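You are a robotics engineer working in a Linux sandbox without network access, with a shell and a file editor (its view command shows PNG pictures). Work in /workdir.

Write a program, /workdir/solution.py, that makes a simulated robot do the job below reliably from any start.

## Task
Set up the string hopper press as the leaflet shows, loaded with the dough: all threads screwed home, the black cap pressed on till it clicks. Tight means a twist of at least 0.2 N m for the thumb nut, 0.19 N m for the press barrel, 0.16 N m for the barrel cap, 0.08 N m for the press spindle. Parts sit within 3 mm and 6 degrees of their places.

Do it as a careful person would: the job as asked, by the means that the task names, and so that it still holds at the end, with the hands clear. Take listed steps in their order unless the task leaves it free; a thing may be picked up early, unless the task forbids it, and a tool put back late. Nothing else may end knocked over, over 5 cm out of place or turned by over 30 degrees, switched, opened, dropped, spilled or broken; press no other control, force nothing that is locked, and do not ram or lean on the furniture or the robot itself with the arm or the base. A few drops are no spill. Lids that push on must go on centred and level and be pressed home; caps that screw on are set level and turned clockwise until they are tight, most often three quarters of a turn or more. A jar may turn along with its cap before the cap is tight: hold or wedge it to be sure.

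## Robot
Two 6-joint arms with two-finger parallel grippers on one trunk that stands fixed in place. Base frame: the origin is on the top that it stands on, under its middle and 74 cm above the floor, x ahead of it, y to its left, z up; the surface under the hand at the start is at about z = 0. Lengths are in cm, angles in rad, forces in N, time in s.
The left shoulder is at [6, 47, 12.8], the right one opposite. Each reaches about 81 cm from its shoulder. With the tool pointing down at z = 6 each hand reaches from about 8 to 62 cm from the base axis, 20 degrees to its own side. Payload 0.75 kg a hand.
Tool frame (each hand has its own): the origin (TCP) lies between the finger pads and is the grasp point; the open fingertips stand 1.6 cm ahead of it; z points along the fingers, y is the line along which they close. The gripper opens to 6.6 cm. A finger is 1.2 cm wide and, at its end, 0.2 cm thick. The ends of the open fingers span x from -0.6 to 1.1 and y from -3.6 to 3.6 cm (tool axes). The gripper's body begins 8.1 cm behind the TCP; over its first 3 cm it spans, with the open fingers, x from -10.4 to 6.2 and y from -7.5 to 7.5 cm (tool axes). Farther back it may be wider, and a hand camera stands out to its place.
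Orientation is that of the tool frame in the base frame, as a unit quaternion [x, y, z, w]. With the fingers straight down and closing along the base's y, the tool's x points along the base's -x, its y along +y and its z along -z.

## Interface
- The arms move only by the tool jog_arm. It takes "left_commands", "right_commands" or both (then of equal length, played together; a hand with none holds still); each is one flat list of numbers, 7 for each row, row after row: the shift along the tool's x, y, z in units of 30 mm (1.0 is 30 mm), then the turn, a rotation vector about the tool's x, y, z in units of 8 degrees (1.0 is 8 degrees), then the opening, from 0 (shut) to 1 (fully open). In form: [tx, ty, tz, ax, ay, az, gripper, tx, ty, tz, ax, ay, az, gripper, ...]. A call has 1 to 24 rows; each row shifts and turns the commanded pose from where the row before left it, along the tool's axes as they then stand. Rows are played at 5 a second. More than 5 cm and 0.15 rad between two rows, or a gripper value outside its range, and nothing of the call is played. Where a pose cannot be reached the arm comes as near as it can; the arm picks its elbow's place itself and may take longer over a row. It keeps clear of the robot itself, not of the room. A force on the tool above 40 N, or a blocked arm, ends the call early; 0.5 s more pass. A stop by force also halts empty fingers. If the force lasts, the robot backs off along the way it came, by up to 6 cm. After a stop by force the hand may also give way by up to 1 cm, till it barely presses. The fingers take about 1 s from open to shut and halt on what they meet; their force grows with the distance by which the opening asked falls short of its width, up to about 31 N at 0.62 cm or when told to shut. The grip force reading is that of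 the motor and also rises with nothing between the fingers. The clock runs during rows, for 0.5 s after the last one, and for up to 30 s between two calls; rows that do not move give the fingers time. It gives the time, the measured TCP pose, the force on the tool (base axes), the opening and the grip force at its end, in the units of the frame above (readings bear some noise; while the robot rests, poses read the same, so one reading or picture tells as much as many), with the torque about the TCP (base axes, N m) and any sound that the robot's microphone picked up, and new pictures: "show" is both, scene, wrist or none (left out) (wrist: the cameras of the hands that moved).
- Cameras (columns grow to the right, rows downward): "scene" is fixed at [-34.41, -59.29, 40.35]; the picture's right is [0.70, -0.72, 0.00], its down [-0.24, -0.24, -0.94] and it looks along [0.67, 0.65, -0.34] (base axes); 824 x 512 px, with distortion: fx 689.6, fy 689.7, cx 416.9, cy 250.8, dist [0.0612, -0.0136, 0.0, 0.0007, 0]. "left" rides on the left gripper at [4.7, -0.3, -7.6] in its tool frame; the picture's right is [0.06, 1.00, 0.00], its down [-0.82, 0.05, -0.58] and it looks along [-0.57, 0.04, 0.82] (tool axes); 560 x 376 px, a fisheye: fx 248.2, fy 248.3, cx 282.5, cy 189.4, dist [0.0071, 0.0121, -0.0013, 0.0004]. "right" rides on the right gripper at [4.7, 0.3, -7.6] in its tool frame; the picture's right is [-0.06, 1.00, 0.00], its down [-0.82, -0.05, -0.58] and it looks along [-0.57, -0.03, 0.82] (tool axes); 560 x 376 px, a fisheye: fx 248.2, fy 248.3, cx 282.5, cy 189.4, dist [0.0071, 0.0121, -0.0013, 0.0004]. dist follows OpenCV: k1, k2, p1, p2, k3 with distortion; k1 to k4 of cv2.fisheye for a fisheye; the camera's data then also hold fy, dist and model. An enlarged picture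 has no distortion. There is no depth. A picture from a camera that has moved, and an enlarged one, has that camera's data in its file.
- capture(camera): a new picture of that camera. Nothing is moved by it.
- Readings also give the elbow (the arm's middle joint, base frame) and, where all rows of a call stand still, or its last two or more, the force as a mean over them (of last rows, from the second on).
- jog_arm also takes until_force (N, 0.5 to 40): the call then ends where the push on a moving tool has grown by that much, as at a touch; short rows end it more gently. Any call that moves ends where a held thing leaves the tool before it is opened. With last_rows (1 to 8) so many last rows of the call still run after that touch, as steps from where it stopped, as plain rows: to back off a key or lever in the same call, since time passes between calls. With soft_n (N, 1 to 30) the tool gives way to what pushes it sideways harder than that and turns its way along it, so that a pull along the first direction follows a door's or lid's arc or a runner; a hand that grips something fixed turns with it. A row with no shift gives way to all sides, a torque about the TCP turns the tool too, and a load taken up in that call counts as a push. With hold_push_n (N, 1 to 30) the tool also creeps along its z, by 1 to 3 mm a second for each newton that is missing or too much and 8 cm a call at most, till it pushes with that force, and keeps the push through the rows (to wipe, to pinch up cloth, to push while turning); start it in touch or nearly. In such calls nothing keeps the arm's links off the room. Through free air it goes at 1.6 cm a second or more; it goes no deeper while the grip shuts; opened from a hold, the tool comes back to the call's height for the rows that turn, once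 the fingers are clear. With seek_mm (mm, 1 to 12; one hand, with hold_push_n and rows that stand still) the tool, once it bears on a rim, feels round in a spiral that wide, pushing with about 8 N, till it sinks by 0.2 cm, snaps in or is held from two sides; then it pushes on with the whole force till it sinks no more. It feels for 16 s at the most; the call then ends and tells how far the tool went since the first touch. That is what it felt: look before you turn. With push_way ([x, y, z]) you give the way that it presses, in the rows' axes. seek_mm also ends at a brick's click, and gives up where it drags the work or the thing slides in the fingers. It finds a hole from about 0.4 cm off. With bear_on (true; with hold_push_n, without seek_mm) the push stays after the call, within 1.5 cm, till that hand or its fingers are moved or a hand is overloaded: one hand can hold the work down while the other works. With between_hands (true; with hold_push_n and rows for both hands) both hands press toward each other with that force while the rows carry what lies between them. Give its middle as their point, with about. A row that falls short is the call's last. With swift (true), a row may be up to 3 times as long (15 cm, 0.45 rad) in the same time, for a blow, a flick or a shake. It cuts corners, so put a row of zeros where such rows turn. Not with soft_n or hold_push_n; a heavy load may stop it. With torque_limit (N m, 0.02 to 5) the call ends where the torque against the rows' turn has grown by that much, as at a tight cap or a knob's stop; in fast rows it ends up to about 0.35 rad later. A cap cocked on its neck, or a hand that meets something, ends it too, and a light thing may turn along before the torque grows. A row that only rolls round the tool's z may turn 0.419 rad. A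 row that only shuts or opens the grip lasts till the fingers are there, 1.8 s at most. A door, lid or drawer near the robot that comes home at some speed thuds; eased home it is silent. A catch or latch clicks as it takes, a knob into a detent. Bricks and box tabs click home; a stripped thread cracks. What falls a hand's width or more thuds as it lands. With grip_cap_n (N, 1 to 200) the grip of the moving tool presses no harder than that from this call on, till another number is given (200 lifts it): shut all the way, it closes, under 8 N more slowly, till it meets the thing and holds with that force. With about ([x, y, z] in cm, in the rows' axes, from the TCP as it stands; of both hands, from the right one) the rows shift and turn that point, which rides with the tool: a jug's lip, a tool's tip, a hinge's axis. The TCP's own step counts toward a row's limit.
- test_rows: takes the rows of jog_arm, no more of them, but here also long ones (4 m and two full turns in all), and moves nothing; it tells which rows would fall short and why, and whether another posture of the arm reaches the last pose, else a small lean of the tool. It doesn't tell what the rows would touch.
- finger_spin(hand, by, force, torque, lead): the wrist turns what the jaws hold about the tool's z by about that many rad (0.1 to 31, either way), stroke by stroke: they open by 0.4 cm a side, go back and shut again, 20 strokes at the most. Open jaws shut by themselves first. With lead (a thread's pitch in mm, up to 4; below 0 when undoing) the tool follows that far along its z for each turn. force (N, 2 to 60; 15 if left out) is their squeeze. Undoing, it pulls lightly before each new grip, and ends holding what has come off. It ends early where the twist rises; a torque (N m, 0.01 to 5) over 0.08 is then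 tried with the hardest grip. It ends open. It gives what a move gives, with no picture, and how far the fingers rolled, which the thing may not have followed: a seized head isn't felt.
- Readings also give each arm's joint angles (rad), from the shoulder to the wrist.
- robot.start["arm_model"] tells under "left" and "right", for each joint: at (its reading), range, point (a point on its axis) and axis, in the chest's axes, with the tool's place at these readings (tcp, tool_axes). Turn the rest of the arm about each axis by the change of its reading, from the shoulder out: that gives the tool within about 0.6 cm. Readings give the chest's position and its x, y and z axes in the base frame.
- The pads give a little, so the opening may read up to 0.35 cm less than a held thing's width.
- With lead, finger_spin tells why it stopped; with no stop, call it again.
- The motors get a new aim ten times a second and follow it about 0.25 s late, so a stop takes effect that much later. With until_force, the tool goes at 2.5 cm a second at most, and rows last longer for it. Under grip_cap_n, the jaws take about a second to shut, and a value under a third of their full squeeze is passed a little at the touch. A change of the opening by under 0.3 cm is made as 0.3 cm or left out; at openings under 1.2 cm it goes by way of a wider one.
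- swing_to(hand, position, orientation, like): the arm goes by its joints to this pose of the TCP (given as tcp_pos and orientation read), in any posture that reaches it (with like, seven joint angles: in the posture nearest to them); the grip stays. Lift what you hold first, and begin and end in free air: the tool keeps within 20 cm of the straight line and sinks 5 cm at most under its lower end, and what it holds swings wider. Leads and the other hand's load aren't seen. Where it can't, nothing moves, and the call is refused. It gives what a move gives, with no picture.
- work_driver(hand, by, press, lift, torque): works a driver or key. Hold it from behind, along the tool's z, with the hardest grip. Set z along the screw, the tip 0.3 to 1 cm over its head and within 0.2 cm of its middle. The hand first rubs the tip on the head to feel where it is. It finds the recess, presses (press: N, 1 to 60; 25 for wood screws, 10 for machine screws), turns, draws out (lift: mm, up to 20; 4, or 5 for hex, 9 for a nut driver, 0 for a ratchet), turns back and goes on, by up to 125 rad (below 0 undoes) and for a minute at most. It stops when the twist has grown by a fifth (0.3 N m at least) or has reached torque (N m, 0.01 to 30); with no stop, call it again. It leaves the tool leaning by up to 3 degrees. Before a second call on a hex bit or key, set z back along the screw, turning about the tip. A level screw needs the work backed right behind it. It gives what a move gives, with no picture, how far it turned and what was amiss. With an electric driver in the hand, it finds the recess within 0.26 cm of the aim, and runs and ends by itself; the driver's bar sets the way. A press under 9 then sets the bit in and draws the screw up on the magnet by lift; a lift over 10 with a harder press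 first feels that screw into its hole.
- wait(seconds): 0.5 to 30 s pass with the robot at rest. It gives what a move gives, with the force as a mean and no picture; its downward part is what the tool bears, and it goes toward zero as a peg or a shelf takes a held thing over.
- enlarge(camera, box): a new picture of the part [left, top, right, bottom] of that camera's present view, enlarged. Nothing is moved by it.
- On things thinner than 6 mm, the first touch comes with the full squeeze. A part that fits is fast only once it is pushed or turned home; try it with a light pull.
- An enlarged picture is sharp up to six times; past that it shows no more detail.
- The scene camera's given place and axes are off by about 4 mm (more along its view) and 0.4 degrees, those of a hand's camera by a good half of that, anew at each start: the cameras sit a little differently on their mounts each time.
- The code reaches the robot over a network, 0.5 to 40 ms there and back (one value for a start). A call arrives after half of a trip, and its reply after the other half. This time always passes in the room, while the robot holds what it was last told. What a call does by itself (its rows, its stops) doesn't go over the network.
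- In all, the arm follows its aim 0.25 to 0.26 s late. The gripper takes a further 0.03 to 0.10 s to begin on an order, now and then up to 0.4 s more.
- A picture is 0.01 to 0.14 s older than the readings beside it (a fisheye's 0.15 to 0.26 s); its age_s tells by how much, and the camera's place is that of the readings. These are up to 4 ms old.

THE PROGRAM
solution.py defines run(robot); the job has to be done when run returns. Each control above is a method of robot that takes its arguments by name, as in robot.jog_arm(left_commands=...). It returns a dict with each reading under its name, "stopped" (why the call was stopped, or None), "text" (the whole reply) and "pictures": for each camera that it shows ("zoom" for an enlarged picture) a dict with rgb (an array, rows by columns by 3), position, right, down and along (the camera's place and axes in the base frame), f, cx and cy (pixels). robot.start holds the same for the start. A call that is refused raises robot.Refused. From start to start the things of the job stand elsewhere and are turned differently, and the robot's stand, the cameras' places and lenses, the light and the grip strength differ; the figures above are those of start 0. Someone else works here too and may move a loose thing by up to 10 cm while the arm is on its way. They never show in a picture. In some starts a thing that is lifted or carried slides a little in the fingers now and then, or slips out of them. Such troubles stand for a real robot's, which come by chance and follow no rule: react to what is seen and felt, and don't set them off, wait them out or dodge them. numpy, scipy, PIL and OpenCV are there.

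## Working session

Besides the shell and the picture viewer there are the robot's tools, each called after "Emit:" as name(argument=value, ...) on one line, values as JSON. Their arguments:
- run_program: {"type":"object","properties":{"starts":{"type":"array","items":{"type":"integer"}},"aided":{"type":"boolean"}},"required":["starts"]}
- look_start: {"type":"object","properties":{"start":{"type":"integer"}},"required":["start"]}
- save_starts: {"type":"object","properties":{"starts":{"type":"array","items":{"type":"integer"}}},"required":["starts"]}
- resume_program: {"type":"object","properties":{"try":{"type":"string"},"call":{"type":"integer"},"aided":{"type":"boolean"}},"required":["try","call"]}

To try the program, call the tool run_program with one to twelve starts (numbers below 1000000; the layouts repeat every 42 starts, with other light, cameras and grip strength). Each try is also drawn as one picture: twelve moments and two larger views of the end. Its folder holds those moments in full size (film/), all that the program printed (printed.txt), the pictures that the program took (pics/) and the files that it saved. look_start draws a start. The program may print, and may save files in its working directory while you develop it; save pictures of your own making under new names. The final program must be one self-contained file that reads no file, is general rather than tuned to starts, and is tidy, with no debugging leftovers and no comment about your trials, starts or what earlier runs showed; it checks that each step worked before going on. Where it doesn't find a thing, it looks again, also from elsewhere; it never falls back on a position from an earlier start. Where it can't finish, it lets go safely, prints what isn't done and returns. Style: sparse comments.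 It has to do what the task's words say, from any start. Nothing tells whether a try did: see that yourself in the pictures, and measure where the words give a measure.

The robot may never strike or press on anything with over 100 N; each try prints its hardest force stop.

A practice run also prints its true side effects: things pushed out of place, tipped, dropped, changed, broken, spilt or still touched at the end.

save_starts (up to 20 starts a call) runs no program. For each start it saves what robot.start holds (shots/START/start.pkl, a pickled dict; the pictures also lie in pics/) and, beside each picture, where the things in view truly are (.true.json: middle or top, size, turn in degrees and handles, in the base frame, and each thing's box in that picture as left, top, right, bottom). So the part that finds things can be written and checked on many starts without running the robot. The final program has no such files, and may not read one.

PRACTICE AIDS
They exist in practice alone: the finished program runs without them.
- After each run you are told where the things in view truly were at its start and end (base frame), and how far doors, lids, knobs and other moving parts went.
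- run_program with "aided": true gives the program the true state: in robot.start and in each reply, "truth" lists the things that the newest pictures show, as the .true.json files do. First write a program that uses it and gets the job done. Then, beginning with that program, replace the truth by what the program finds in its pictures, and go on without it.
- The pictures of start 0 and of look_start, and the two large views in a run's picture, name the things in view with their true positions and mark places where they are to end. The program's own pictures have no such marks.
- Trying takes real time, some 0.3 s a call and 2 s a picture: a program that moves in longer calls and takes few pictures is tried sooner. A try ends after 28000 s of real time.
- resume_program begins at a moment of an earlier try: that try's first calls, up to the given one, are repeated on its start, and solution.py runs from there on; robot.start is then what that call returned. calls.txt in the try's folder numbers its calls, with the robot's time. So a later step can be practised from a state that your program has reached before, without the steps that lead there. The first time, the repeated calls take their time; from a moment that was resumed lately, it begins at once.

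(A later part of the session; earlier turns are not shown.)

```bash
cd /workdir && cut -c1-230 runs/030_start27/log.txt
```

```text
    0 #1345 ===== steel disc
    0 #1345 SAVED steel disc tests None cpu 0 rss 93
 1324 #1354 study steel disc r 0.68 n487 [0.1  0.09 0.15] [-0.1  0.3 -0.1] ERR [0.35 0.12 0.07] tilt 0/0
 1338 #1360 steel disc r 0.88 n408 [ 0.03 -0.01  0.03] [ 0.1  0.  -0. ] ERR [0.37 0.11 0.1 ] tilt 0/0
 1342 #1363 settled r off [-0.02  0.03 -0.08] [-0.3  0.3  0.3] gap 5.25 sq 0.0 F [ 2.  2. -2.]
 1342 #1364 rested r off [ 0.02  0.06 -0.06] [-0.1  0.1  0.3] gap 5.25 sq 0.0 F [-1. -2.  0.]
 1344 #1365 grip r off [ 0.1   0.09 -0.03] [-0.1 -0.  -0.1] gap 3.85 sq 18.6 F [-2. -4.  0.]
 1346 #1368 held steel disc r 0.84 n367 [-0.03  0.01 -0.  ] [-0.1 -0.1  0.1] 
 1346 #1368 held steel disc r 0.84 n367 [-0.03  0.01 -0.  ] [-0.1 -0.1  0.1] 
 1351 #1370 >>>>> DROP steel disc out at [16.28  3.07 12.48] base [16.66  1.35]
 1355 #1373 >>>>> NOW [([14.1, 2.4, 4.0], 130)]
 1355 #1373 TROUBLE left the tool (on purpose)
 1355 #1374 not held: gap 0.0
 1375 #1385 study steel disc l 0.55 n328 [-0.05  0.06 -0.53] [ 0.6 -0.  72.6] ERR [ 5.32 -0.06  4.  ] tilt 0/130
 1385 #1387 verify l [0.26 1.75 0.13 0.  ] [-0.07 -0.03 -0.53]
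 1391 #1394 station l 0.50 n740 [ 0.06  0.09 -0.22] [ 0.8 -0.4 -0.1] ERR [-0.08 -0.09 -0.12] tilt 0/0 dyaw 0
 1391 #1395 mate l 0.57 n426 [-0.01  0.03  0.02] [-0. -0.  0.] 
 1391 #1395 seat star disc l 0.72 n508 [-0.01  0.08  0.03] [ 0.3 -0.3 -0. ] ERR [ 0.29  0.02 -0.1 ] tilt 1/0 dyaw 0
 1396 #1403 station l 0.46 n643 [ 0.    0.02 -0.02] [-0.1 -0.1 -0.1] ERR [-0.09 -0.03 -0.12] tilt 0/0 dyaw 0
 1396 #1404 mate l 0.64 n366 [-0.   -0.09  0.02] [0.1 0.  0.1] 
 1396 #1404 seat star disc l 0.71 n448 [-0.    0.07  0.01] [-0.6 -0.2 -0.2] ERR [ 0.3  -0.03 -0.15] tilt 0/0 dyaw -0
 1403 #1429 station l 0.53 n642 [-0.02 -0.04 -0.04] [-0.3  0.1 -0.1] ERR [-0.1  -0.12 -0.16] tilt 0/0 dyaw 0
 1403 #1430 mate l 0.60 n584 [-0.06  0.03  0.02] [-0.   0.1  0.4] 
 1403 #1430 seat star disc l 0.75 n472 [0.01 0.07 0.06] [ 0.3  0.5 -0.5] ERR [ 0.25 -0.02 -0.12] tilt 1/0 dyaw -0
 1403 #1430 verify l [0.38 0.11 0.09 0.16] [-0.07  0.01  0.03]
 1403 #1430 verify l [0.39 0.02 0.13 0.11] [-0.08  0.02  0.  ]
 1403 #1430 verify l [0.33 0.19 0.12 0.04] [-0.06  0.04  0.06]
 1403 #1430 verify l [0.33 0.19 0.12 0.04] [-0.06  0.04  0.06]
 1403 #1430 ===== ribbon disc
 1403 #1430 SAVED ribbon disc tests 30 cpu 5 rss 276
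 1403 #1431 station l 0.51 n642 [ 0.01 -0.   -0.02] [ 0.1  0.  -0.5] ERR [-0.1  -0.05 -0.16] tilt 0/0 dyaw 0
 1403 #1432 mate l 0.42 n851 [-0.05 -0.07 -0.03] [ 0.1 -0.  -0. ] 
 1403 #1432 seat ribbon disc l 0.71 n346 [0.06 0.05 0.07] [-0.3  0.1  0. ] ERR [ 0.25 -0.06 -0.17] tilt 0/0 dyaw -0
 1403 #1432 verify l [0.38 0.23 0.07 0.11] [-0.03  0.07  0.07]
 1403 #1432 verify l [0.38 0.23 0.07 0.11] [-0.03  0.07  0.07]
 1403 #1432 verify l [0.38 0.23 0.07 0.11] [-0.03  0.07  0.07]
 1403 #1432 ===== noodle disc
 1403 #1432 SAVED noodle disc tests 30 cpu 6 rss 285
 1421 #1446 station r 0.51 n660 [0.13 0.14 0.29] [-0.6 -0.3 -0. ] ERR [-0.05  0.06  0.11] tilt 0/0 dyaw 0
 1421 #1447 mate r 0.64 n514 [-0.07 -0.09  0.05] [ 0.1  0.  -0.3] 
 1421 #1447 seat noodle disc r 0.85 n425 [-0.04  0.05 -0.04] [0.  0.5 0.4] ERR [0.36 0.02 0.1 ] tilt 1/0 dyaw 0
 1426 #1451 station r 0.53 n839 [-0.01  0.06 -0.05] [0.1 0.2 0.3] ERR [-0.07 -0.    0.12] tilt 0/0 dyaw 0
 1426 #1452 mate r 0.69 n431 [-0.05  0.   -0.01] [ 0.1  0.1 -0.2] 
 1426 #1452 seat noodle disc r 0.83 n468 [-0.03  0.05 -0.02] [ 0.3 -0.4  0.2] ERR [0.36 0.06 0.08] tilt 0/0 dyaw 0
 1432 #1455 station r 0.49 n747 [0.05 0.   0.01] [-0.6 -0.2 -0. ] ERR [-0.05  0.04  0.13] tilt 1/0 dyaw -0
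 1432 #1456 mate r 0.76 n386 [ 0.01 -0.02 -0.06] [ 0.  -0.   0.2] 
 1432 #1456 seat noodle disc r 0.73 n553 [-0.03  0.05 -0.02] [ 0.3 -0.3 -0.1] ERR [0.4  0.07 0.09] tilt 1/0 dyaw 0
 1432 #1456 verify l [0.3  0.14 0.11 0.07] [-0.06 -0.02 -0.04]
 1432 #1456 verify l [0.29 0.05 0.11 0.05] [-0.06 -0.01 -0.02]
 1432 #1456 verify l [0.3  0.07 0.1  0.03] [-0.06 -0.02 -0.02]
 1432 #1456 verify l [0.3  0.14 0.11 0.07] [-0.06 -0.02 -0.04]
 1432 #1456 ===== steel disc
 1432 #1456 SAVED steel disc tests 38 cpu 8 rss 297
 1443 #1461 station l 0.52 n703 [-0.08 -0.02 -0.11] [ 0.8  0.1 -0. ] ERR [-0.14 -0.04 -0.04] tilt 0/0 dyaw 0
 1443 #1462 mate l 0.46 n810 [0.   0.07 0.02] [-0.   0.1  0.2] 
 1443 #1462 seat steel disc l 0.45 n400 [-0.12 -0.11 -0.31] [-0.8  1.2 -0.4] ERR [ 5.23 -0.12  4.12] tilt 2/130
 1449 #1465 station l 0.48 n681 [ 0.02 -0.07 -0.05] [ 0.1 -0.2  0.1] ERR [-0.15 -0.06 -0.05] tilt 0/0 dyaw 0
 1449 #1466 mate l 0.48 n848 [ 0.04 -0.02  0.02] [-0.2  0.   0. ] 
 1449 #1466 seat steel disc l 0.51 n338 [-0.08  0.16 -0.32] [1.6 0.7 1.2] ERR [5.29 0.03 4.1 ] tilt 2/130
 1455 #1469 station l 0.50 n773 [-0.    0.02 -0.05] [ 0.1 -0.  -0.2] ERR [-0.11 -0.08 -0.08] tilt 0/0 dyaw 0
 1455 #1470 mate l 0.49 n1533 [-0.05  0.    0.01] [-0.2  0.3  0.2] 
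 1455 #1470 seat steel disc l 0.53 n309 [ 0.18  0.02 -0.3 ] [ 0.5 -1.8  1.7] ERR [ 5.47 -0.09  4.07] tilt 2/130
 1455 #1470 verify l [0.49 1.04 0.33 0.  ] [ 0.07 -0.13 -0.31]
 1455 #1470 verify l [0.54 1.06 0.38 0.  ] [-0.16 -0.02 -0.32]
 1455 #1470 verify l [0.54 1.   0.42 0.  ] [ 0.03  0.16 -0.3 ]
 1455 #1470 verify l [0.54 1.   0.42 0.  ] [ 0.03  0.16 -0.3 ]
 1455 #1470 ===== dough
 1455 #1470 SAVED dough tests 38 cpu 12 rss 319
 1474 #1480 study dough r 0.76 n217 [0.06 0.13 0.1 ] [-0.2 -0.4  0. ] ERR [0.37 0.15 0.15] tilt 0/0
 1485 #1486 dough r 0.70 n206 [0.06 0.06 0.09] [-0.  -0.1  0. ] ERR [0.43 0.22 0.24] tilt 0/0
 1491 #1491 settled r off [0.1  0.06 0.07] [-0.1  0.1 -0.2] gap 4.71 sq 0.1 F [-0. -1. -1.]
 1492 #1492 rested r off [0.22 0.13 0.17] [ 0.  -0.1 -0.1] gap 4.71 sq 0.0 F [-4. -2. -2.]
 1494 #1493 grip r off [0.27 0.15 0.2 ] [ 0.1 -0.2 -0.1] gap 2.81 sq 4.1 F [-2. -1. -1.]
 1497 #1496 held dough r 0.70 n159 [ 0.04 -0.01  0.1 ] [0.1 0.4 0.5] 
 1497 #1496 held dough r 0.70 n165 [ 0.04 -0.01  0.11] [0.  0.5 0.5] 
 1502 #1498 >>>>> DROP dough out at [23.23  2.45 13.17] base [16.6   1.39]
 1507 #1501 >>>>> NOW [([32.9, 4.1, 1.6], 90)]
 1507 #1501 TROUBLE left the tool (on purpose)
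 1507 #1502 not held: gap 0.0
 1525 #1512 study dough l 0.52 n239 [-0.    0.65 -0.32] [20.8 -5.2 72.7] ERR [-13.19  -1.91   8.46] tilt 20/90
 1534 #1514 verify l [1.07 1.52 4.4  0.  ] [ 0.19  0.26 -0.46]
 1534 #1522 relay r [34.  0.  0.] [0. 0. 1.] dough (3.2, 2.8, 2.9, 1.0, 2.5, 1.8, False)
 1542 #1526 dough r 0.53 n186 [ 0.2  -0.51 -0.01] [ 7.   3.6 -0.4] ERR [-12.86  -2.69   8.31] tilt 28/90
 1548 #1530 settled r off [0.09 0.03 0.03] [-0.2 -0.   0. ] gap 4.71 sq 0.1 F [-1. -2. -4.]
 1548 #1531 rested r off [0.21 0.01 0.13] [-0.1 -0.1  0.1] gap 4.71 sq 0.1 F [-2. -3. -2.]
 1552 #1533 not held: gap 0.0
 1554 #1534 TROUBLE the fingers missed the dough
 1573 #1544 study dough l 0.55 n184 [-0.7   0.41 -0.19] [-5.5  4.6  3.6] ERR [-13.32  -2.04   8.17] tilt 25/90
 1583 #1546 verify l [0.95 2.49 5.64 0.  ] [ 0.27  0.09 -0.75]
 1583 #1572 relay r [34.  0.  0.] [0. 0. 1.] dough (3.2, 2.8, 2.9, 1.0, 2.5, 1.8, False)
 1591 #1576 dough r 0.50 n201 [ 0.04 -0.51  0.38] [ 3.3 11.4  3.6] ERR [-12.82  -2.61   8.32] tilt 36/90
 1599 #1583 settled r off [ 0.09 -0.03  0.07] [-0.3 -0.   0.3] gap 4.73 sq 0.0 F [ 5.  9. -2.]
 1600 #1584 rested r off [ 0.06 -0.04  0.14] [-0.3 -0.   0.5] gap 4.73 sq 0.0 F [-4. -6. -2.]
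 1604 #1586 not held: gap 0.0
 1605 #1587 TROUBLE the fingers missed the dough
 1646 #1616 found dough 1.59 [33.  4.  2.] ERR [ 0.23  0.12 -0.02] tilt 89/90
 1646 #1616 looks 6 cpu 25
 1658 #1624 study dough l 0.72 n222 [ 0.02 -0.09  0.25] [-11.3  -3.    0. ] ERR [0.24 0.03 0.2 ] tilt 90/90
 1662 #1625 verify l [46.32 28.81 20.05  0.  ] [ 2.36 13.69 -8.64]
 1669 #1632 station l 0.48 n740 [ 0.11  0.02 -0.07] [ 0.6 -0.2 -0.2] ERR [-0.08 -0.12 -0.13] tilt 0/0 dyaw 0
 1669 #1633 mate l 0.55 n432 [-0.02  0.08  0.01] [ 0. -0. -0.] 
 1669 #1633 seat star disc l 0.74 n513 [-0.    0.08  0.02] [ 0.3 -0.4  0.5] ERR [ 0.29  0.05 -0.12] tilt 1/0 dyaw -0
 1675 #1641 station l 0.48 n645 [ 0.04 -0.05  0.02] [-0.2 -0.2  0.1] ERR [-0.07 -0.08 -0.1 ] tilt 0/0 dyaw 0
 1675 #1642 mate l 0.61 n381 [-0.01 -0.    0.01] [0.1 0.  0.1] 
 1675 #1642 seat star disc l 0.71 n443 [-0.    0.07  0.01] [-0.6 -0.2  0.3] ERR [ 0.31 -0.   -0.15] tilt 0/0 dyaw -0
 1682 #1667 station l 0.55 n664 [-0.03  0.01 -0.06] [-0.3  0.2 -0.1] ERR [-0.09 -0.04 -0.17] tilt 0/0 dyaw 0
 1682 #1668 mate l 0.58 n584 [-0.08 -0.03  0.03] [-0.   0.1  0.6] 
 1682 #1668 seat star disc l 0.78 n479 [0.02 0.07 0.05] [ 0.4  0.4 -0.1] ERR [ 0.24 -0.   -0.14] tilt 1/0 dyaw -0
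 1682 #1668 verify l [0.37 0.07 0.1  0.16] [-0.07  0.01  0.02]
 1682 #1668 verify l [0.39 0.02 0.13 0.12] [-0.07  0.02  0.  ]
 1682 #1668 verify l [0.34 0.18 0.12 0.  ] [-0.06  0.04  0.05]
 1682 #1668 verify l [0.34 0.18 0.12 0.  ] [-0.06  0.04  0.05]
 1682 #1668 ===== ribbon disc
 1682 #1668 SAVED ribbon disc tests 102 cpu 28 rss 319
 1682 #1669 station l 0.52 n662 [ 0.    0.01 -0.04] [ 0.2  0.  -0.6] ERR [-0.12 -0.01 -0.18] tilt 0/0 dyaw 0
 1682 #1670 mate l 0.41 n851 [-0.05 -0.07 -0.03] [ 0.1 -0.   0. ] 
 1682 #1670 seat ribbon disc l 0.71 n344 [0.05 0.05 0.07] [-0.4  0.3  0.1] ERR [ 0.24 -0.02 -0.2 ] tilt 0/0 dyaw -0
 1682 #1670 verify l [0.38 0.23 0.11 0.13] [-0.03  0.07  0.07]
 1682 #1670 verify l [0.38 0.23 0.11 0.13] [-0.03  0.07  0.07]
 1682 #1670 verify l [0.38 0.23 0.11 0.13] [-0.03  0.07  0.07]
 1682 #1670 ===== noodle disc
 1682 #1670 SAVED noodle disc tests 102 cpu 29 rss 328
 1699 #1684 station r 0.51 n650 [0.17 0.1  0.31] [-0.6 -0.1 -0. ] ERR [-0.01  0.06  0.09] tilt 0/0 dyaw 0
 1699 #1685 mate r 0.63 n494 [-0.16 -0.08  0.05] [ 0.   0.  -0.3] 
 1699 #1685 seat noodle disc r 0.84 n428 [-0.04  0.05 -0.03] [-0.   0.3 -0.1] ERR [0.32 0.03 0.1 ] tilt 1/0 dyaw 0
 1704 #1689 station r 0.52 n821 [ 0.04 -0.03 -0.05] [-0.1 -0.1  0. ] ERR [-0.08 -0.06  0.1 ] tilt 0/0 dyaw 0
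 1704 #1690 mate r 0.68 n441 [-0.03  0.04  0.01] [ 0.1  0.2 -0.2] 
 1704 #1690 seat noodle disc r 0.83 n474 [-0.02  0.05 -0.02] [ 0.3 -0.3 -0. ] ERR [0.35 0.04 0.08] tilt 0/0 dyaw 0
 1710 #1693 station r 0.50 n705 [ 0.04 -0.05 -0.04] [-0.7  0.1  0.1] ERR [-0.03 -0.02  0.08] tilt 1/0 dyaw -0
 1710 #1694 mate r 0.74 n389 [-0.   -0.02 -0.07] [ 0.  -0.   0.3] 
 1710 #1694 seat noodle disc r 0.76 n555 [-0.03  0.05 -0.02] [ 0.5 -0.7 -0.4] ERR [0.39 0.01 0.09] tilt 1/0 dyaw 0
 1710 #1694 verify l [0.31 0.11 0.07 0.06] [-0.06 -0.02 -0.03]
 1710 #1694 verify l [0.29 0.08 0.1  0.06] [-0.06 -0.01 -0.02]
 1710 #1694 verify l [0.31 0.06 0.18 0.03] [-0.06 -0.02 -0.02]
 1710 #1694 verify l [0.31 0.11 0.07 0.06] [-0.06 -0.02 -0.03]
 1710 #1694 ===== steel disc
 1710 #1694 SAVED steel disc tests 110 cpu 31 rss 339
 1721 #1699 station l 0.51 n701 [ 0.04  0.05 -0.05] [ 1.1 -0.3  0.3] ERR [-0.06 -0.05 -0.03] tilt 0/0 dyaw 1
 1721 #1700 mate l 0.44 n797 [-0.06  0.04 -0.03] [0.  0.1 0.1] 
 1721 #1700 seat steel disc l 0.46 n396 [-0.11 -0.13 -0.29] [-1.4  1.5  0.6] ERR [ 5.25 -0.17  4.1 ] tilt 2/130
 1727 #1703 station l 0.49 n675 [-0.   -0.05 -0.01] [-0.1 -0.2 -0.1] ERR [-0.14 -0.06 -0.06] tilt 0/0 dyaw 1
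 1727 #1704 mate l 0.49 n839 [ 0.03 -0.01  0.03] [-0.2  0.   0.1] 
 1727 #1704 seat steel disc l 0.51 n338 [-0.08  0.16 -0.33] [1.6 0.9 0.9] ERR [5.28 0.04 4.09] tilt 2/130
 1733 #1707 station l 0.50 n762 [-0.01  0.01 -0.05] [-0.1 -0.  -0.3] ERR [-0.12 -0.07 -0.08] tilt 0/0 dyaw 0
 1733 #1708 mate l 0.50 n1579 [-0.05 -0.01  0.02] [-0.1  0.3  0.1] 
 1733 #1708 seat steel disc l 0.52 n312 [ 0.17  0.02 -0.3 ] [ 0.8 -1.5  2.4] ERR [ 5.45 -0.09  4.09] tilt 1/130
 1733 #1708 verify l [0.49 0.98 0.45 0.  ] [ 0.08 -0.13 -0.29]
 1733 #1708 verify l [0.53 1.09 0.41 0.  ] [-0.16 -0.02 -0.33]
 1733 #1708 verify l [0.54 1.   0.37 0.  ] [ 0.03  0.16 -0.3 ]
 1733 #1708 verify l [0.54 1.   0.37 0.  ] [ 0.03  0.16 -0.3 ]
 1733 #1708 TROUBLE the steel disc does not sit right
 1744 #1716 study steel disc l 0.55 n231 [-0.21  0.17 -0.52] [ 5.7  5.7 -3.3] ERR [5.29 0.02 3.57] tilt 8/130
 1757 #1721 steel disc r 0.51 n356 [ 0.14 -0.24  0.51] [-6.6 -4.4 -0.5] ERR [ 5.39 -0.16  4.09] tilt 0/130
 1767 #1730 settled r off [-0.03 -0.   -0.1 ] [0.2 0.1 0.1] gap 5.30 sq 0.0 F [ 2. 10.  2.]
 1768 #1731 rested r off [-0.03 -0.   -0.1 ] [0.2 0.1 0.1] gap 5.30 sq 0.1 F [-0. -3. -1.]
 1769 #1733 not held: gap 4.97
 1771 #1734 TROUBLE the fingers missed the steel disc
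 1790 #1744 study steel disc l 0.54 n351 [-0.02  0.13 -0.07] [ 0.1  0.1 -0.2] ERR [ 5.36 -0.03  4.02] tilt 0/130
 1808 #1751 steel disc r 0.46 n460 [0.09 0.09 0.2 ] [ 0.1 -0.1 -0. ] ERR [5.46 0.05 4.22] tilt 0/130
 1812 #1753 settled r off [ 0.02 -0.03 -0.02] [-0.   0.1  0.2] gap 5.28 sq 0.1 F [0. 2. 4.]
 1812 #1754 rested r off [ 0.02 -0.06 -0.09] [-0.1  0.1  0.2] gap 5.28 sq 0.0 F [2. 8. 1.]
 1814 #1756 not held: gap 4.94
 1815 #1757 TROUBLE the fingers missed the steel disc
 1854 #1784 looks 4 cpu 44
 1858 #1788 station l 0.49 n806 [ 0.09  0.04 -0.05] [ 0.3 -0.2 -0.3] ERR [-0.12 -0.07 -0.09] tilt 0/0 dyaw 0
 1869 #1795 rummage steel disc l 0.57 n156 [0. 0. 0.] [0. 0. 0.] ERR [ 5.35 -0.01  3.59] tilt 179/130
 1869 #1795 rummage steel disc l 0.54 n176 [0. 0. 0.] [0. 0. 0.] ERR [ 0.47 -0.19  0.54] tilt 129/130
 1869 #1795 rummage steel disc l 0.46 n218 [0. 0. 0.] [0. 0. 0.] ERR [-5.39 -0.94 -0.24] tilt 69/130
 1869 #1795 rummaged steel disc 3 cpu 33 [([14.1, 2.4, 4.0], 130)]
 1908 #1803 study steel disc l 0.57 n259 [ 0.1  -0.1  -0.71] [-179.8   -1.6    1.4] ERR [ 5.46 -0.11  3.96] tilt 0/130
 1923 #1809 steel disc r 0.51 n347 [0.01 0.1  0.14] [-0.  -0.1 -0. ] ERR [ 5.47 -0.01  4.1 ] tilt 0/130
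 1926 #1811 settled r off [0.07 0.06 0.07] [ 0.1 -0.   0.4] gap 5.25 sq 0.1 F [0. 1. 3.]
 1927 #1812 rested r off [0.1  0.05 0.01] [ 0.1 -0.1  0.6] gap 5.25 sq 0.1 F [-1.  1. -1.]
 1928 #1814 not held: gap 4.94
 1929 #1815 TROUBLE the fingers missed the steel disc
 1950 #1826 study steel disc l 0.55 n361 [-0.04 -0.14 -0.1 ] [ 0.   0.1 -0.8] ERR [ 5.42 -0.15  4.  ] tilt 0/130
 1967 #1832 steel disc r 0.48 n420 [0.02 0.09 0.12] [-0.1 -0.  -0. ] ERR [ 5.44 -0.06  4.11] tilt 0/130
 1970 #1834 settled r off [-0.01 -0.1   0.04] [ 0.1 -0.   0.3] gap 5.36 sq 0.0 F [-0. -0.  2.]
 1971 #1835 rested r off [ 0.01 -0.11  0.  ] [ 0.1 -0.1  0.3] gap 5.36 sq 0.1 F [ 2. 10.  2.]
 1972 #1837 not held: gap 4.99
 1973 #1838 TROUBLE the fingers missed the steel disc
 1993 #1849 study steel disc l 0.70 n193 [-0.03  0.11 -0.6 ] [0.6 1.4 0.7] ERR [ 0.43 -0.07 -0.07] tilt 130/130
 2002 #1944 relay l [ 8.54 18.    2.  ] [-1.  0.  0.] steel disc (0.3, 0.3, 4.0, 0.33, 20, 1.3, False)
 2011 #1951 steel disc l 0.81 n268 [-0.07  0.22 -0.1 ] [ 0.3 -0.   0.3] ERR [ 0.36  0.15 -0.17] tilt 130/130
 2015 #1954 settled l off [ 0.09 -0.09  0.03] [ 0.3  0.5 -0.3] gap 5.28 sq 0.1 F [-1.  5.  0.]
 2016 #1955 rested l off [ 0.14 -0.07  0.04] [0.3 0.5 0.2] gap 5.33 sq 0.0 F [-1.  4.  2.]
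 2017 #1956 grip l off [ 0.17 -0.14  0.06] [0.1 0.7 0.3] gap 3.90 sq 18.9 F [-2.  4.  1.]
 2020 #1959 held steel disc l 0.86 n229 [ 0.01  0.   -0.07] [-0.  -0.5 -0.3] 
 2020 #1959 held steel disc l 0.86 n229 [ 0.01  0.   -0.07] [-0.1 -0.5 -0.2] 
 2029 #1966 held steel disc l 0.89 n187 [0.   0.   0.01] [-0.  -0.1 -0.5] 
< truncated lines 192-255 >
...-0.03] [ 0.  -0.2 -0.1] ERR [-0.13 -0.12 -0.04] tilt 0/0 dyaw 0
 2177 #2123 mate l 0.49 n1520 [-0.03  0.    0.05] [-0.1  0.2  0.1] 
 2177 #2123 seat steel disc l 0.81 n362 [-0.13 -0.09  0.19] [-2.6  5.1 -0. ] ERR [ 0.23 -0.01  0.04] tilt 6/6
 2177 #2123 verify l [0.4  0.64 1.23 0.  ] [ 0.04 -0.11  0.19]
 2177 #2123 verify l [0.41 0.53 1.22 0.  ] [ 0.04 -0.12  0.16]
 2177 #2123 verify l [0.34 0.62 1.27 0.  ] [ 0.04 -0.09  0.18]
 2177 #2123 verify l [0.34 0.62 1.27 0.  ] [ 0.04 -0.09  0.18]
 2177 #2123 TROUBLE the steel disc does not sit right
 2187 #2131 study steel disc l 0.59 n374 [-0.02 -0.03  0.04] [-0.4  0.3 -0.6] ERR [ 0.21 -0.04  0.08] tilt 6/6
 2200 #2136 steel disc r 0.79 n448 [0.08 0.15 0.06] [-0.  -0.7  0. ] ERR [0.29 0.11 0.14] tilt 6/6
 2203 #2138 settled r off [ 0.06 -0.07 -0.05] [-0.3 -0.   0.5] gap 5.28 sq 0.0 F [-1. -3.  2.]
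 2203 #2139 rested r off [ 0.06 -0.11 -0.13] [-0.4  0.   0.8] gap 5.28 sq 0.1 F [2. 8. 2.]
 2205 #2140 grip r off [-0.05 -0.   -0.12] [-0.1  0.   0.9] gap 3.85 sq 18.9 F [2. 9. 1.]
 2207 #2143 held steel disc r 0.68 n412 [-0.02  0.01 -0.03] [ 0.6  1.  -0. ] 
 2207 #2143 held steel disc r 0.68 n412 [-0.02  0.01 -0.03] [ 0.7  1.1 -0. ] 
 2209 #2146 station r 0.61 n359 [0.14 0.04 0.04] [-0.2 -0.6 -0. ] ERR [-0.08 -0.07  0.06] tilt 1/0 dyaw 0
 2209 #2147 mate r 0.71 n543 [0.   0.07 0.02] [0.  0.1 0. ] 
 2209 #2148 held steel disc r 0.67 n423 [-0.   -0.    0.01] [ 0.  -0.1 -0. ] 
 2209 #2148 held steel disc r 0.68 n424 [-0.   -0.    0.01] [ 0.  -0.1 -0. ] 
 2215 #2153 held steel disc r 0.73 n421 [ 0.01  0.   -0.01] [ 0.   0.2 -0. ] 
 2215 #2153 held steel disc r 0.73 n421 [ 0.01  0.   -0.01] [ 0.   0.2 -0. ] 
 2215 #2153 hover r off [ 0.02  0.04 -0.04] [-0.3  0.4  0.2] gap 3.85 sq 18.5 F [ 0.  3. -4.]
 2217 #2154 dip r off [0.05 0.07 0.19] [-0.4  0.4  0.2] gap 3.85 sq 18.5 F [-0. -1.  8.] 0.6
 2222 #2159 station r 0.54 n600 [-0.09  0.05 -0.06] [ 0.4  0.3 -0.3] ERR [-0.15 -0.06  0.  ] tilt 0/0 dyaw 0
 2222 #2160 mate r 0.50 n784 [0.04 0.09 0.04] [-0.1 -0.   0.3] 
 2222 #2160 seat steel disc r 0.80 n414 [0.01 0.05 0.07] [ 0.  -0.2  0. ] ERR [0.27 0.04 0.16] tilt 0/0
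 2222 #2160 verify l [0.16 0.22 0.04 0.  ] [-0.04  0.02  0.07]
 2222 #2160 verify l [0.16 0.22 0.04 0.  ] [-0.04  0.02  0.07]
 2222 #2160 verify l [0.16 0.22 0.04 0.  ] [-0.04  0.02  0.07]
 2222 #2160 ===== dough
 2222 #2160 SAVED dough tests 267 cpu 101 rss 373
 2239 #2169 study dough l 0.68 n267 [-4.91 -0.97 -0.04] [  34.  -175.2   23.5] ERR [ 0.05 -0.03  0.15] tilt 90/90
 2255 #2176 dough l 0.92 n211 [ 0.34 -0.06  0.11] [ 0.  -0.1  0.4] ERR [ 0.38 -0.07  0.27] tilt 90/90
 2262 #2182 settled l off [ 0.07 -0.01 -0.04] [ 0.  -0.1 -0.3] gap 4.71 sq 0.1 F [ 14. -15.  -3.]
 2263 #2183 rested l off [ 0.13 -0.08  0.15] [ 0.  -0.2 -0.2] gap 4.71 sq 0.0 F [-5.  5. -1.]
 2264 #2184 grip l off [ 0.07 -0.13  0.16] [ 0.  -0.2 -0.3] gap 3.04 sq 1.2 F [-0.  1.  1.]
 2267 #2187 held dough l 0.65 n170 [ 0.22 -0.01  0.01] [-0.  1. -0.] 
 2267 #2187 held dough l 0.66 n172 [ 0.22 -0.01  0.01] [-0.   1.1 -0. ] 
 2274 #2197 station l 0.46 n699 [-0.06 -0.14 -0.12] [ 0.1  0.  -0.1] ERR [-0.16 -0.13 -0.08] tilt 0/0 dyaw 0
 2274 #2198 mate l 0.74 n306 [0.08 0.09 0.09] [0. 0. 0.] 
 2274 #2199 held dough l 0.72 n164 [-0. -0. -0.] [-0.2 -0.   0.2] 
 2274 #2199 held dough l 0.72 n180 [ 0.84 -0.06  0.11] [-2.8 31.6  4.7] 
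 2279 #2203 held dough l 0.53 n163 [-0.07 -0.01  0.16] [-1.6 -1.6  0.9] 
 2279 #2203 held dough l 0.55 n153 [-0.09  0.14 -0.1 ] [-0.6 -6.7 -5.3] 
 2279 #2203 hover l off [-0.02 -0.01  0.07] [ 0.4 -0.1 -0.3] gap 2.86 sq 2.5 F [ 3. -4.  1.]
 2281 #2204 dip l off [-0.06 -0.03 -0.27] [ 1.1  0.5 -0.2] gap 2.89 sq 2.9 F [-4.  8.  2.] 0.5
 2286 #2209 station l 0.51 n805 [ 0.04 -0.03  0.08] [-0.1  0.1  0.1] ERR [-0.12 -0.16 -0.01] tilt 0/0 dyaw 0
 2286 #2210 mate l 0.51 n1664 [0.06 0.05 0.05] [-0. -0.  0.] 
 2286 #2210 seat dough l 0.83 n178 [-0.13  0.03  0.05] [0.5 0.1 0. ] ERR [ 0.4  -0.1   0.07] tilt 0/180
 2286 #2210 verify l [0.42 0.15 0.1  0.  ] [-0.05 -0.11  0.05]
 2286 #2210 verify l [0.42 0.15 0.1  0.  ] [-0.05 -0.11  0.05]
 2286 #2210 verify l [0.42 0.15 0.1  0.  ] [-0.05 -0.11  0.05]
 2286 #2210 ===== barrel
 2286 #2210 SAVED barrel tests 273 cpu 103 rss 373
 2303 #2219 study barrel r 0.64 n1260 [0.06 0.11 0.11] [ 0.1  0.2 -0. ] ERR [0.32 0.18 0.19] tilt 0/0
 2315 #2225 barrel r 0.74 n666 [-0.05 -0.02 -0.02] [ 0.1 -0.1  0. ] ERR [0.25 0.15 0.18] tilt 0/0
 2322 #2232 settled r off [ 0.02 -0.01 -0.01] [-0.5  0.  -0.1] gap 6.11 sq 0.1 F [ 8.  7. -2.]
 2323 #2233 rested r off [0.03 0.04 0.11] [-0.4  0.1  0.2] gap 6.11 sq 0.1 F [-6. -4. -3.]
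 2324 #2234 grip r off [0.05 0.05 0.13] [-0.4  0.1  0.2] gap 4.76 sq 24.0 F [-3. -2. -1.]
 2327 #2237 held barrel r 0.75 n594 [-0.01  0.01  0.1 ] [ 0.1  0.  -0.2] 
 2327 #2237 held barrel r 0.75 n594 [-0.01  0.01  0.1 ] [ 0.1  0.  -0.1] 
 2335 #2240 >>>>> DROP barrel out at [18.57 -4.09 19.47] base [16.75  1.38]
 2338 #2243 >>>>> NOW [([7.1, -3.7, 4.2], 120)]
 2338 #2243 TROUBLE left the tool (on purpose)
 2338 #2244 not held: gap 0.0
 2369 #2269 found barrel 1.02 [ 7. -4.  4.] ERR [0.17 0.02 0.05] tilt 120/120
 2369 #2269 looks 4 cpu 109
 2382 #2295 study barrel r 0.45 n1120 [ 0.15 -0.14 -0.18] [ 0.  -0.3  0.3] ERR [ 0.35 -0.14 -0.14] tilt 120/120
 2390 #2297 verify l [27.05 18.61 26.79  0.  ] [  2.19 -13.35  -8.37]
 2397 #2308 station l 0.49 n575 [-0.08  0.01 -0.14] [ 0.4 -0.  -0.4] ERR [-0.12 -0.12 -0.11] tilt 0/0 dyaw 0
 2397 #2309 mate l 0.57 n452 [0.02 0.01 0.  ] [-0.  -0.   0.1] 
 2397 #2309 seat star disc l 0.74 n501 [0.   0.08 0.01] [ 0.4 -0.4  0.4] ERR [ 0.31  0.   -0.14] tilt 1/0 dyaw -0
 2403 #2317 station l 0.47 n555 [-0.04  0.01  0.03] [-0.  0. -0.] ERR [-0.13 -0.08 -0.07] tilt 0/0 dyaw 0
 2403 #2318 mate l 0.60 n408 [ 0.04 -0.07 -0.01] [0.1 0.  0. ] 
 2403 #2318 seat star disc l 0.70 n449 [-0.    0.07 -0.  ] [-0.6 -0.3  0.5] ERR [ 0.31 -0.05 -0.13] tilt 0/0 dyaw -0
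 2410 #2341 station l 0.52 n670 [-0.05  0.06 -0.05] [-0.2  0.  -0.2] ERR [-0.14 -0.08 -0.14] tilt 0/0 dyaw -0
 2410 #2342 mate l 0.56 n673 [-0.03 -0.07  0.08] [-0.  -0.   0.3] 
 2410 #2342 seat star disc l 0.77 n475 [0.   0.08 0.  ] [0.3 0.6 0.4] ERR [ 0.25 -0.02 -0.11] tilt 1/0 dyaw -0
 2410 #2342 verify l [0.38 0.04 0.13 0.15] [-0.07  0.02  0.01]
 2410 #2342 verify l [0.4  0.   0.14 0.17] [-0.08  0.02 -0.  ]
 2410 #2342 verify l [0.4  0.01 0.15 0.13] [-0.07  0.03  0.  ]
 2410 #2342 verify l [0.4  0.01 0.15 0.13] [-0.07  0.03  0.  ]
 2410 #2342 ===== ribbon disc
 2410 #2342 SAVED ribbon disc tests 324 cpu 115 rss 373
 2410 #2343 station l 0.54 n730 [ 0.02  0.06 -0.09] [ 0.1  0.1 -0.2] ERR [-0.12 -0.06 -0.15] tilt 0/0 dyaw 0
 2410 #2344 mate l 0.44 n878 [-0.02 -0.01  0.06] [ 0.2  0.1 -0.2] 
 2410 #2344 seat ribbon disc l 0.79 n239 [-0.08  0.01 -0.03] [-0.3  0.1 -3.8] ERR [ 0.32 -0.03 -0.17] tilt 0/0 dyaw 0
 2410 #2344 verify l [0.42 0.1  0.07 0.71] [-0.03 -0.08 -0.03]
 2410 #2344 verify l [0.42 0.1  0.07 0.71] [-0.03 -0.08 -0.03]
 2410 #2344 verify l [0.42 0.1  0.07 0.71] [-0.03 -0.08 -0.03]
 2410 #2344 ===== noodle disc
 2410 #2344 SAVED noodle disc tests 324 cpu 115 rss 373
 2425 #2354 station r 0.53 n732 [ 0.1  -0.17 -0.11] [-0.8 -0.2  0.2] ERR [-0.06 -0.2  -0.2 ] tilt 1/0 dyaw 0
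 2425 #2355 mate r 0.62 n340 [-0.07  0.16  0.26] [ 0.2  0.  -0.1] 
 2425 #2355 seat noodle disc r 0.87 n465 [-0.07  0.04 -0.02] [ 0.4  0.2 -0.2] ERR [0.31 0.1  0.06] tilt 0/0 dyaw 0
 2425 #2355 verify l [0.36 0.05 0.1  0.01] [-0.05 -0.05 -0.02]
 2425 #2355 verify l [0.36 0.05 0.1  0.01] [-0.05 -0.05 -0.02]
 2425 #2355 ===== dough
 2425 #2355 SAVED dough tests 328 cpu 116 rss 373
 2436 #2360 station l 0.50 n678 [-0.08 -0.06 -0.12] [0.2 0.2 0.2] ERR [-0.17 -0.12 -0.04] tilt 0/0 dyaw 0
 2436 #2361 mate l 0.46 n879 [-0.    0.07  0.02] [-0.  -0.2  0.2] 
 2436 #2361 seat dough l 0.91 n181 [-0.13  0.03  0.  ] [ 0.6 -0.   0. ] ERR [ 0.28 -0.07 -0.03] tilt 0/180
 2441 #2364 station l 0.51 n667 [-0.01 -0.01 -0.02] [ 0.2  0.  -0.2] ERR [-0.16 -0.08 -0.04] tilt 0/0 dyaw 0
 2441 #2365 mate l 0.51 n1144 [0.05 0.   0.04] [-0.2  0.1  0.3] 
 2441 #2365 seat dough l 0.66 n158 [-0.11 -0.02 -0.02] [-0.8 -1.   0. ] ERR [ 0.33 -0.11 -0.02] tilt 1/180
 2447 #2368 station l 0.48 n746 [-0.02 -0.01 -0.07] [ 0.  -0.2 -0.3] ERR [-0.15 -0.12 -0.06] tilt 0/0 dyaw 0
 2447 #2369 mate l 0.46 n1704 [-0.01  0.02  0.1 ] [-0.2  0.3  0. ] 
 2447 #2369 seat dough l 0.92 n162 [-0.13  0.03 -0.01] [ 0.4  0.1 -0. ] ERR [ 0.28 -0.11  0.02] tilt 0/180
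 2447 #2369 verify l [0.45 0.02 0.13 0.  ] [-0.04 -0.13  0.  ]
 2447 #2369 verify l [0.49 0.06 0.27 0.  ] [-0.06 -0.13 -0.02]
 2447 #2369 verify l [0.43 0.05 0.09 0.  ] [-0.06 -0.12 -0.01]
 2447 #2369 verify l [0.43 0.05 0.09 0.  ] [-0.06 -0.12 -0.01]
 2447 #2369 ===== barrel
 2447 #2369 SAVED barrel tests 328 cpu 118 rss 376
 2467 #2384 study barrel r 0.47 n911 [ 0.03  0.02 -0.1 ] [ 0.1 -0.2  0.1] ERR [ 0.39 -0.12 -0.26] tilt 121/120
 2475 #2545 relay r [  7.74 -22.     2.93] [ 1.    0.   -0.06] barrel (2.8, 2.8, 4.8, 0.9, 31, 1.3, False)
 2484 #2552 barrel r 0.72 n345 [0.09 0.17 0.3 ] [ 0.2  0.2 -0.6] ERR [0.44 0.09 0.05] tilt 121/120
 2499 #2566 settled r off [ 0.04 -0.09  0.09] [0.3 0.5 0.2] gap 6.11 sq 0.1 F [-2. -6.  1.]
 2499 #2567 rested r off [ 0.13 -0.1   0.08] [0.4 0.3 0.4] gap 6.11 sq 0.0 F [0. 5. 1.]
 2501 #2568 grip r off [ 0.01 -0.13  0.09] [0.4 0.4 0.6] gap 4.99 sq 24.0 F [0. 4. 0.]
 2504 #2571 held barrel r 0.64 n302 [-0.03  0.05 -0.  ] [-0.1  0.   0.7] 
 2504 #2571 held barrel r 0.63 n303 [-0.03  0.05 -0.  ] [-0.2  0.   0.7] 
 2510 #2584 held barrel r 0.78 n252 [-0.02 -0.01  0.02] [ 0.  -0.6 -0.1] 
 2510 #2584 held barrel r 0.78 n252 [-0.02 -0.01  0.02] [ 0.  -0.6 -0.1] 
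 2515 #2588 down r off [0.06 0.09 0.12] [ 1.7 -0.7 -0.4] gap 4.97 sq 23.4 F [-2.  5. 12.]
 2531 #2600 study barrel r 0.55 n920 [ 0.05 -1.04 -0.08] [-146.4   -0.5    8.4] ERR [0.37 0.05 0.06] tilt 94/94
 2546 #2606 barrel r 0.75 n574 [0.09 0.07 0.05] [ 0.  -0.2  0.1] ERR [0.47 0.13 0.12] tilt 93/94
 2557 #2617 settled r off [ 0.09  0.01 -0.01] [-0.2  0.2  0.3] gap 6.06 sq 0.0 F [-4. -5.  2.]
 2558 #2618 rested r off [ 0.11  0.02 -0.01] [-0.1  0.1  0.3] gap 6.06 sq 0.1 F [-3. -3. -2.]
 2560 #2619 grip r off [ 0.14 -0.01 -0.02] [-0.2  0.   0.4] gap 4.76 sq 23.4 F [-3. -2. -0.]
 2562 #2622 held barrel r 0.62 n464 [-0.05  0.03  0.03] [ 0.1 -0.2  0.2] 
 2562 #2622 held barrel r 0.62 n464 [-0.05  0.03  0.03] [ 0.1 -0.2  0.2] 
 2571 #2634 station r 0.53 n254 [-0.03  0.01  0.08] [ 0.3 -0.3  1.1] ERR [-0.24 -0.15  0.14] tilt 0/0 dyaw 1
 2571 #2635 mate r 0.55 n349 [ 0.16  0.09 -0.13] [ 0.  -0.   0.1] 
 2571 #2636 held barrel r 0.57 n606 [-0.01 -0.   -0.03] [ 0.  -0.4  0.2] 
 2571 #2636 held barrel r 0.57 n606 [-0.01 -0.   -0.03] [ 0.  -0.4  0.2] 
 2580 #2644 held barrel r 0.61 n592 [0. 0. 0.] [-0.  0. -0.] 
 2580 #2644 held barrel r 0.62 n592 [0. 0. 0.] [-0.  0. -0.] 
 2586 #2648 hover r off [-0.01  0.    0.1 ] [-0.2  0.2  0.1] gap 4.76 sq 23.5 F [2. 1. 0.]
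 2588 #2649 dip r off [ 0.01 -0.    0.18] [-0.5  0.4  0. ] gap 4.76 sq 23.9 F [-2. -5.  0.] 0.41000000000000003
 2588 #2651 held barrel r 0.60 n590 [-0.    0.01  0.02] [-0.   0.1 -0.6] 
 2588 #2651 held barrel r 0.60 n591 [-0.    0.01  0.02] [-0.1  0.1 -0.6] 
 2593 #2655 station r 0.60 n382 [ 0.07  0.05 -0.05] [-0.1  0.1 -0.9] ERR [-0.16 -0.09  0.1 ] tilt 0/0 dyaw 0
 2593 #2656 mate r 0.56 n649 [ 0.08 -0.01 -0.03] [ 0.1 -0.   0.1] 
 2593 #2656 seat barrel r 0.60 n625 [-0.05  0.05  0.01] [0. 0. 0.] ERR [0.35 0.04 0.04] tilt 0/0
 2593 #2656 verify l [0.14 0.02 0.01 0.  ] [-0.06 -0.03  0.01]
 2593 #2656 verify l [0.14 0.02 0.01 0.  ] [-0.06 -0.03  0.01]
 2593 #2656 verify l [0.14 0.02 0.01 0.  ] [-0.06 -0.03  0.01]
 2604 #2661 station l 0.53 n856 [-0.06 -0.02 -0.11] [ 0.2 -0.2 -0.3] ERR [-0.15 -0.13 -0.05] tilt 0/0 dyaw 0
 2607 #2665 regrip l 0.62 n981 [ 0.03 -0.02  0.03] [ 0.  0. -0.] 
 2612 #2668 centred l off [-0.04  0.01 -0.08] [ 0.1 -0.3  0.2] gap 6.06 sq 0.1 F [ 0. -0. -4.]
 2619 #2672 stroke [0.] z 16.14 q5 0.00 T 0.05 gap 4.76 sq 25 [ 3. -3.  1.]
 2624 #2674 stroke [0.] z 16.02 q5 2.83 T 0.02 gap 4.76 sq 24 [ 1. -5. 11.]
 2624 #2674 height [0.47 0.9 ] z 16.02 q5 2.83 T 0.02 gap 4.76 sq 24 [ 1. -5. 11.]
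 2630 #2680 regrip l 0.64 n973 [-0.01  0.06 -0.02] [-0.   0.1 -0. ] 
 2632 #2683 centred l off [-0.01  0.06 -0.03] [ 0.3 -0.4  0.2] gap 6.06 sq 0.1 F [ 1. -0. -1.]
 2639 #2687 stroke [0.] z 15.99 q5 -0.01 T 0.04 gap 4.68 sq 23 [ 0. -3. -0.]
 2644 #2689 stroke [0.] z 15.87 q5 2.83 T 0.06 gap 4.68 sq 24 [-1.  6.  0.]
 2644 #2689 height [0.27 1.8 ] z 15.87 q5 2.83 T 0.06 gap 4.68 sq 24 [-1.  6.  0.]
 2650 #2695 regrip l 0.62 n985 [-0.03  0.08  0.01] [-0.   0.1  0. ] 
 2651 #2696 centred l off [-0.04  0.02  0.09] [-0.1 -0.1 -0.2] gap 6.08 sq 0.0 F [-1.  2.  1.]
 2658 #2700 stroke [0.] z 15.83 q5 -0.02 T 0.07 gap 4.76 sq 24 [ 1. -5.  1.]
 2663 #2702 stroke [0.] z 15.70 q5 2.83 T 0.11 gap 4.76 sq 24 [ 1. -0.  6.]
 2663 #2702 height [0.06 2.71] z 15.70 q5 2.83 T 0.11 gap 4.76 sq 24 [ 1. -0.  6.]
 2669 #2708 regrip l 0.64 n980 [ 0.03 -0.    0.04] [0. 0. 0.] 
 2677 #2716 centred l off [ 0.04 -0.04  0.01] [ 0.  -0.6 -0.2] gap 6.06 sq 0.0 F [-1.  5. -3.]
 2683 #2720 stroke [1.] z 15.67 q5 -1.08 T -0.27 gap 4.68 sq 24 [-1.  4.  1.]
 2685 #2723 tighten [  1. -66. -72.] z 15.68 q5 -1.09 T 0.20 gap 4.68 sq 23 [  2.  -7. -10.]
 2685 #2725 tighten [  2. -67. -72.] z 15.67 q5 -1.08 T 0.27 gap 4.68 sq 24 [ 2. -8. -6.]
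 2686 #2727 tighten [  3. -68. -72.] z 15.66 q5 -1.05 T 0.29 gap 4.68 sq 24 [  3. -11.  -3.]
 2687 #2729 tighten [  4. -70. -72.] z 15.67 q5 -1.02 T 0.30 gap 4.68 sq 24 [  0.  -0. -11.]
 2688 #2731 tighten [  5. -71. -72.] z 15.67 q5 -1.00 T 0.36 gap 4.68 sq 23 [ 2. -8. -6.]
 2688 #2733 tighten [  6. -72. -72.] z 15.68 q5 -0.98 T 0.33 gap 4.68 sq 24 [ 2. -8. -5.]
 2689 #2735 tighten [  7. -73. -72.] z 15.69 q5 -0.95 T 0.33 gap 4.68 sq 24 [ 0. -5. -9.]
 2690 #2737 tighten [  8. -75. -72.] z 15.67 q5 -0.93 T 0.39 gap 4.68 sq 23 [ 0. -9. -5.]
 2691 #2739 tighten [  9. -76. -72.] z 15.67 q5 -0.90 T 0.38 gap 4.68 sq 23 [  2. -12.  -3.]
 2691 #2741 tighten [ 10. -78. -72.] z 15.65 q5 -0.88 T 0.40 gap 4.68 sq 23 [  3. -12.  -2.]
 2692 #2743 tighten [ 11. -79. -72.] z 15.65 q5 -0.86 T 0.38 gap 4.68 sq 24 [ -1.  -3. -11.]
 2693 #2745 tighten [ 12. -80. -72.] z 15.69 q5 -0.83 T 0.39 gap 4.68 sq 24 [ -0.  -3. -10.]
 2694 #2747 tighten [ 13. -81. -72.] z 15.70 q5 -0.81 T 0.51 gap 4.68 sq 23 [-0. -4. -8.]
 2694 #2748 height [0.1  2.99] z 15.70 q5 -0.81 T -0.14 gap 4.68 sq 24 [ 3. -9. -6.]
 2700 #2754 station l 0.53 n579 [ 0.06  0.1  -0.17] [-0.1  0.1  0.5] ERR [-0.18 -0.12 -0.22] tilt 0/0 dyaw -0
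 2700 #2755 mate l 0.42 n1196 [ 0.02 -0.02  0.08] [-0.   0.1 -0.1] 
 2700 #2755 seat barrel l 0.69 n486 [-0.02  0.03  0.14] [ 0.1 -0.3  0. ] ERR [ 0.26 -0.04 -0.06] tilt 0/0
 2700 #2755 verify l [0.09 0.31 0.06 0.  ] [-0.04 -0.03  0.14]
 2700 #2755 verify l [0.09 0.31 0.06 0.  ] [-0.04 -0.03  0.14]
 2700 #2755 verify l [0.09 0.31 0.06 0.  ] [-0.04 -0.03  0.14]
 2700 #2755 DONE
```

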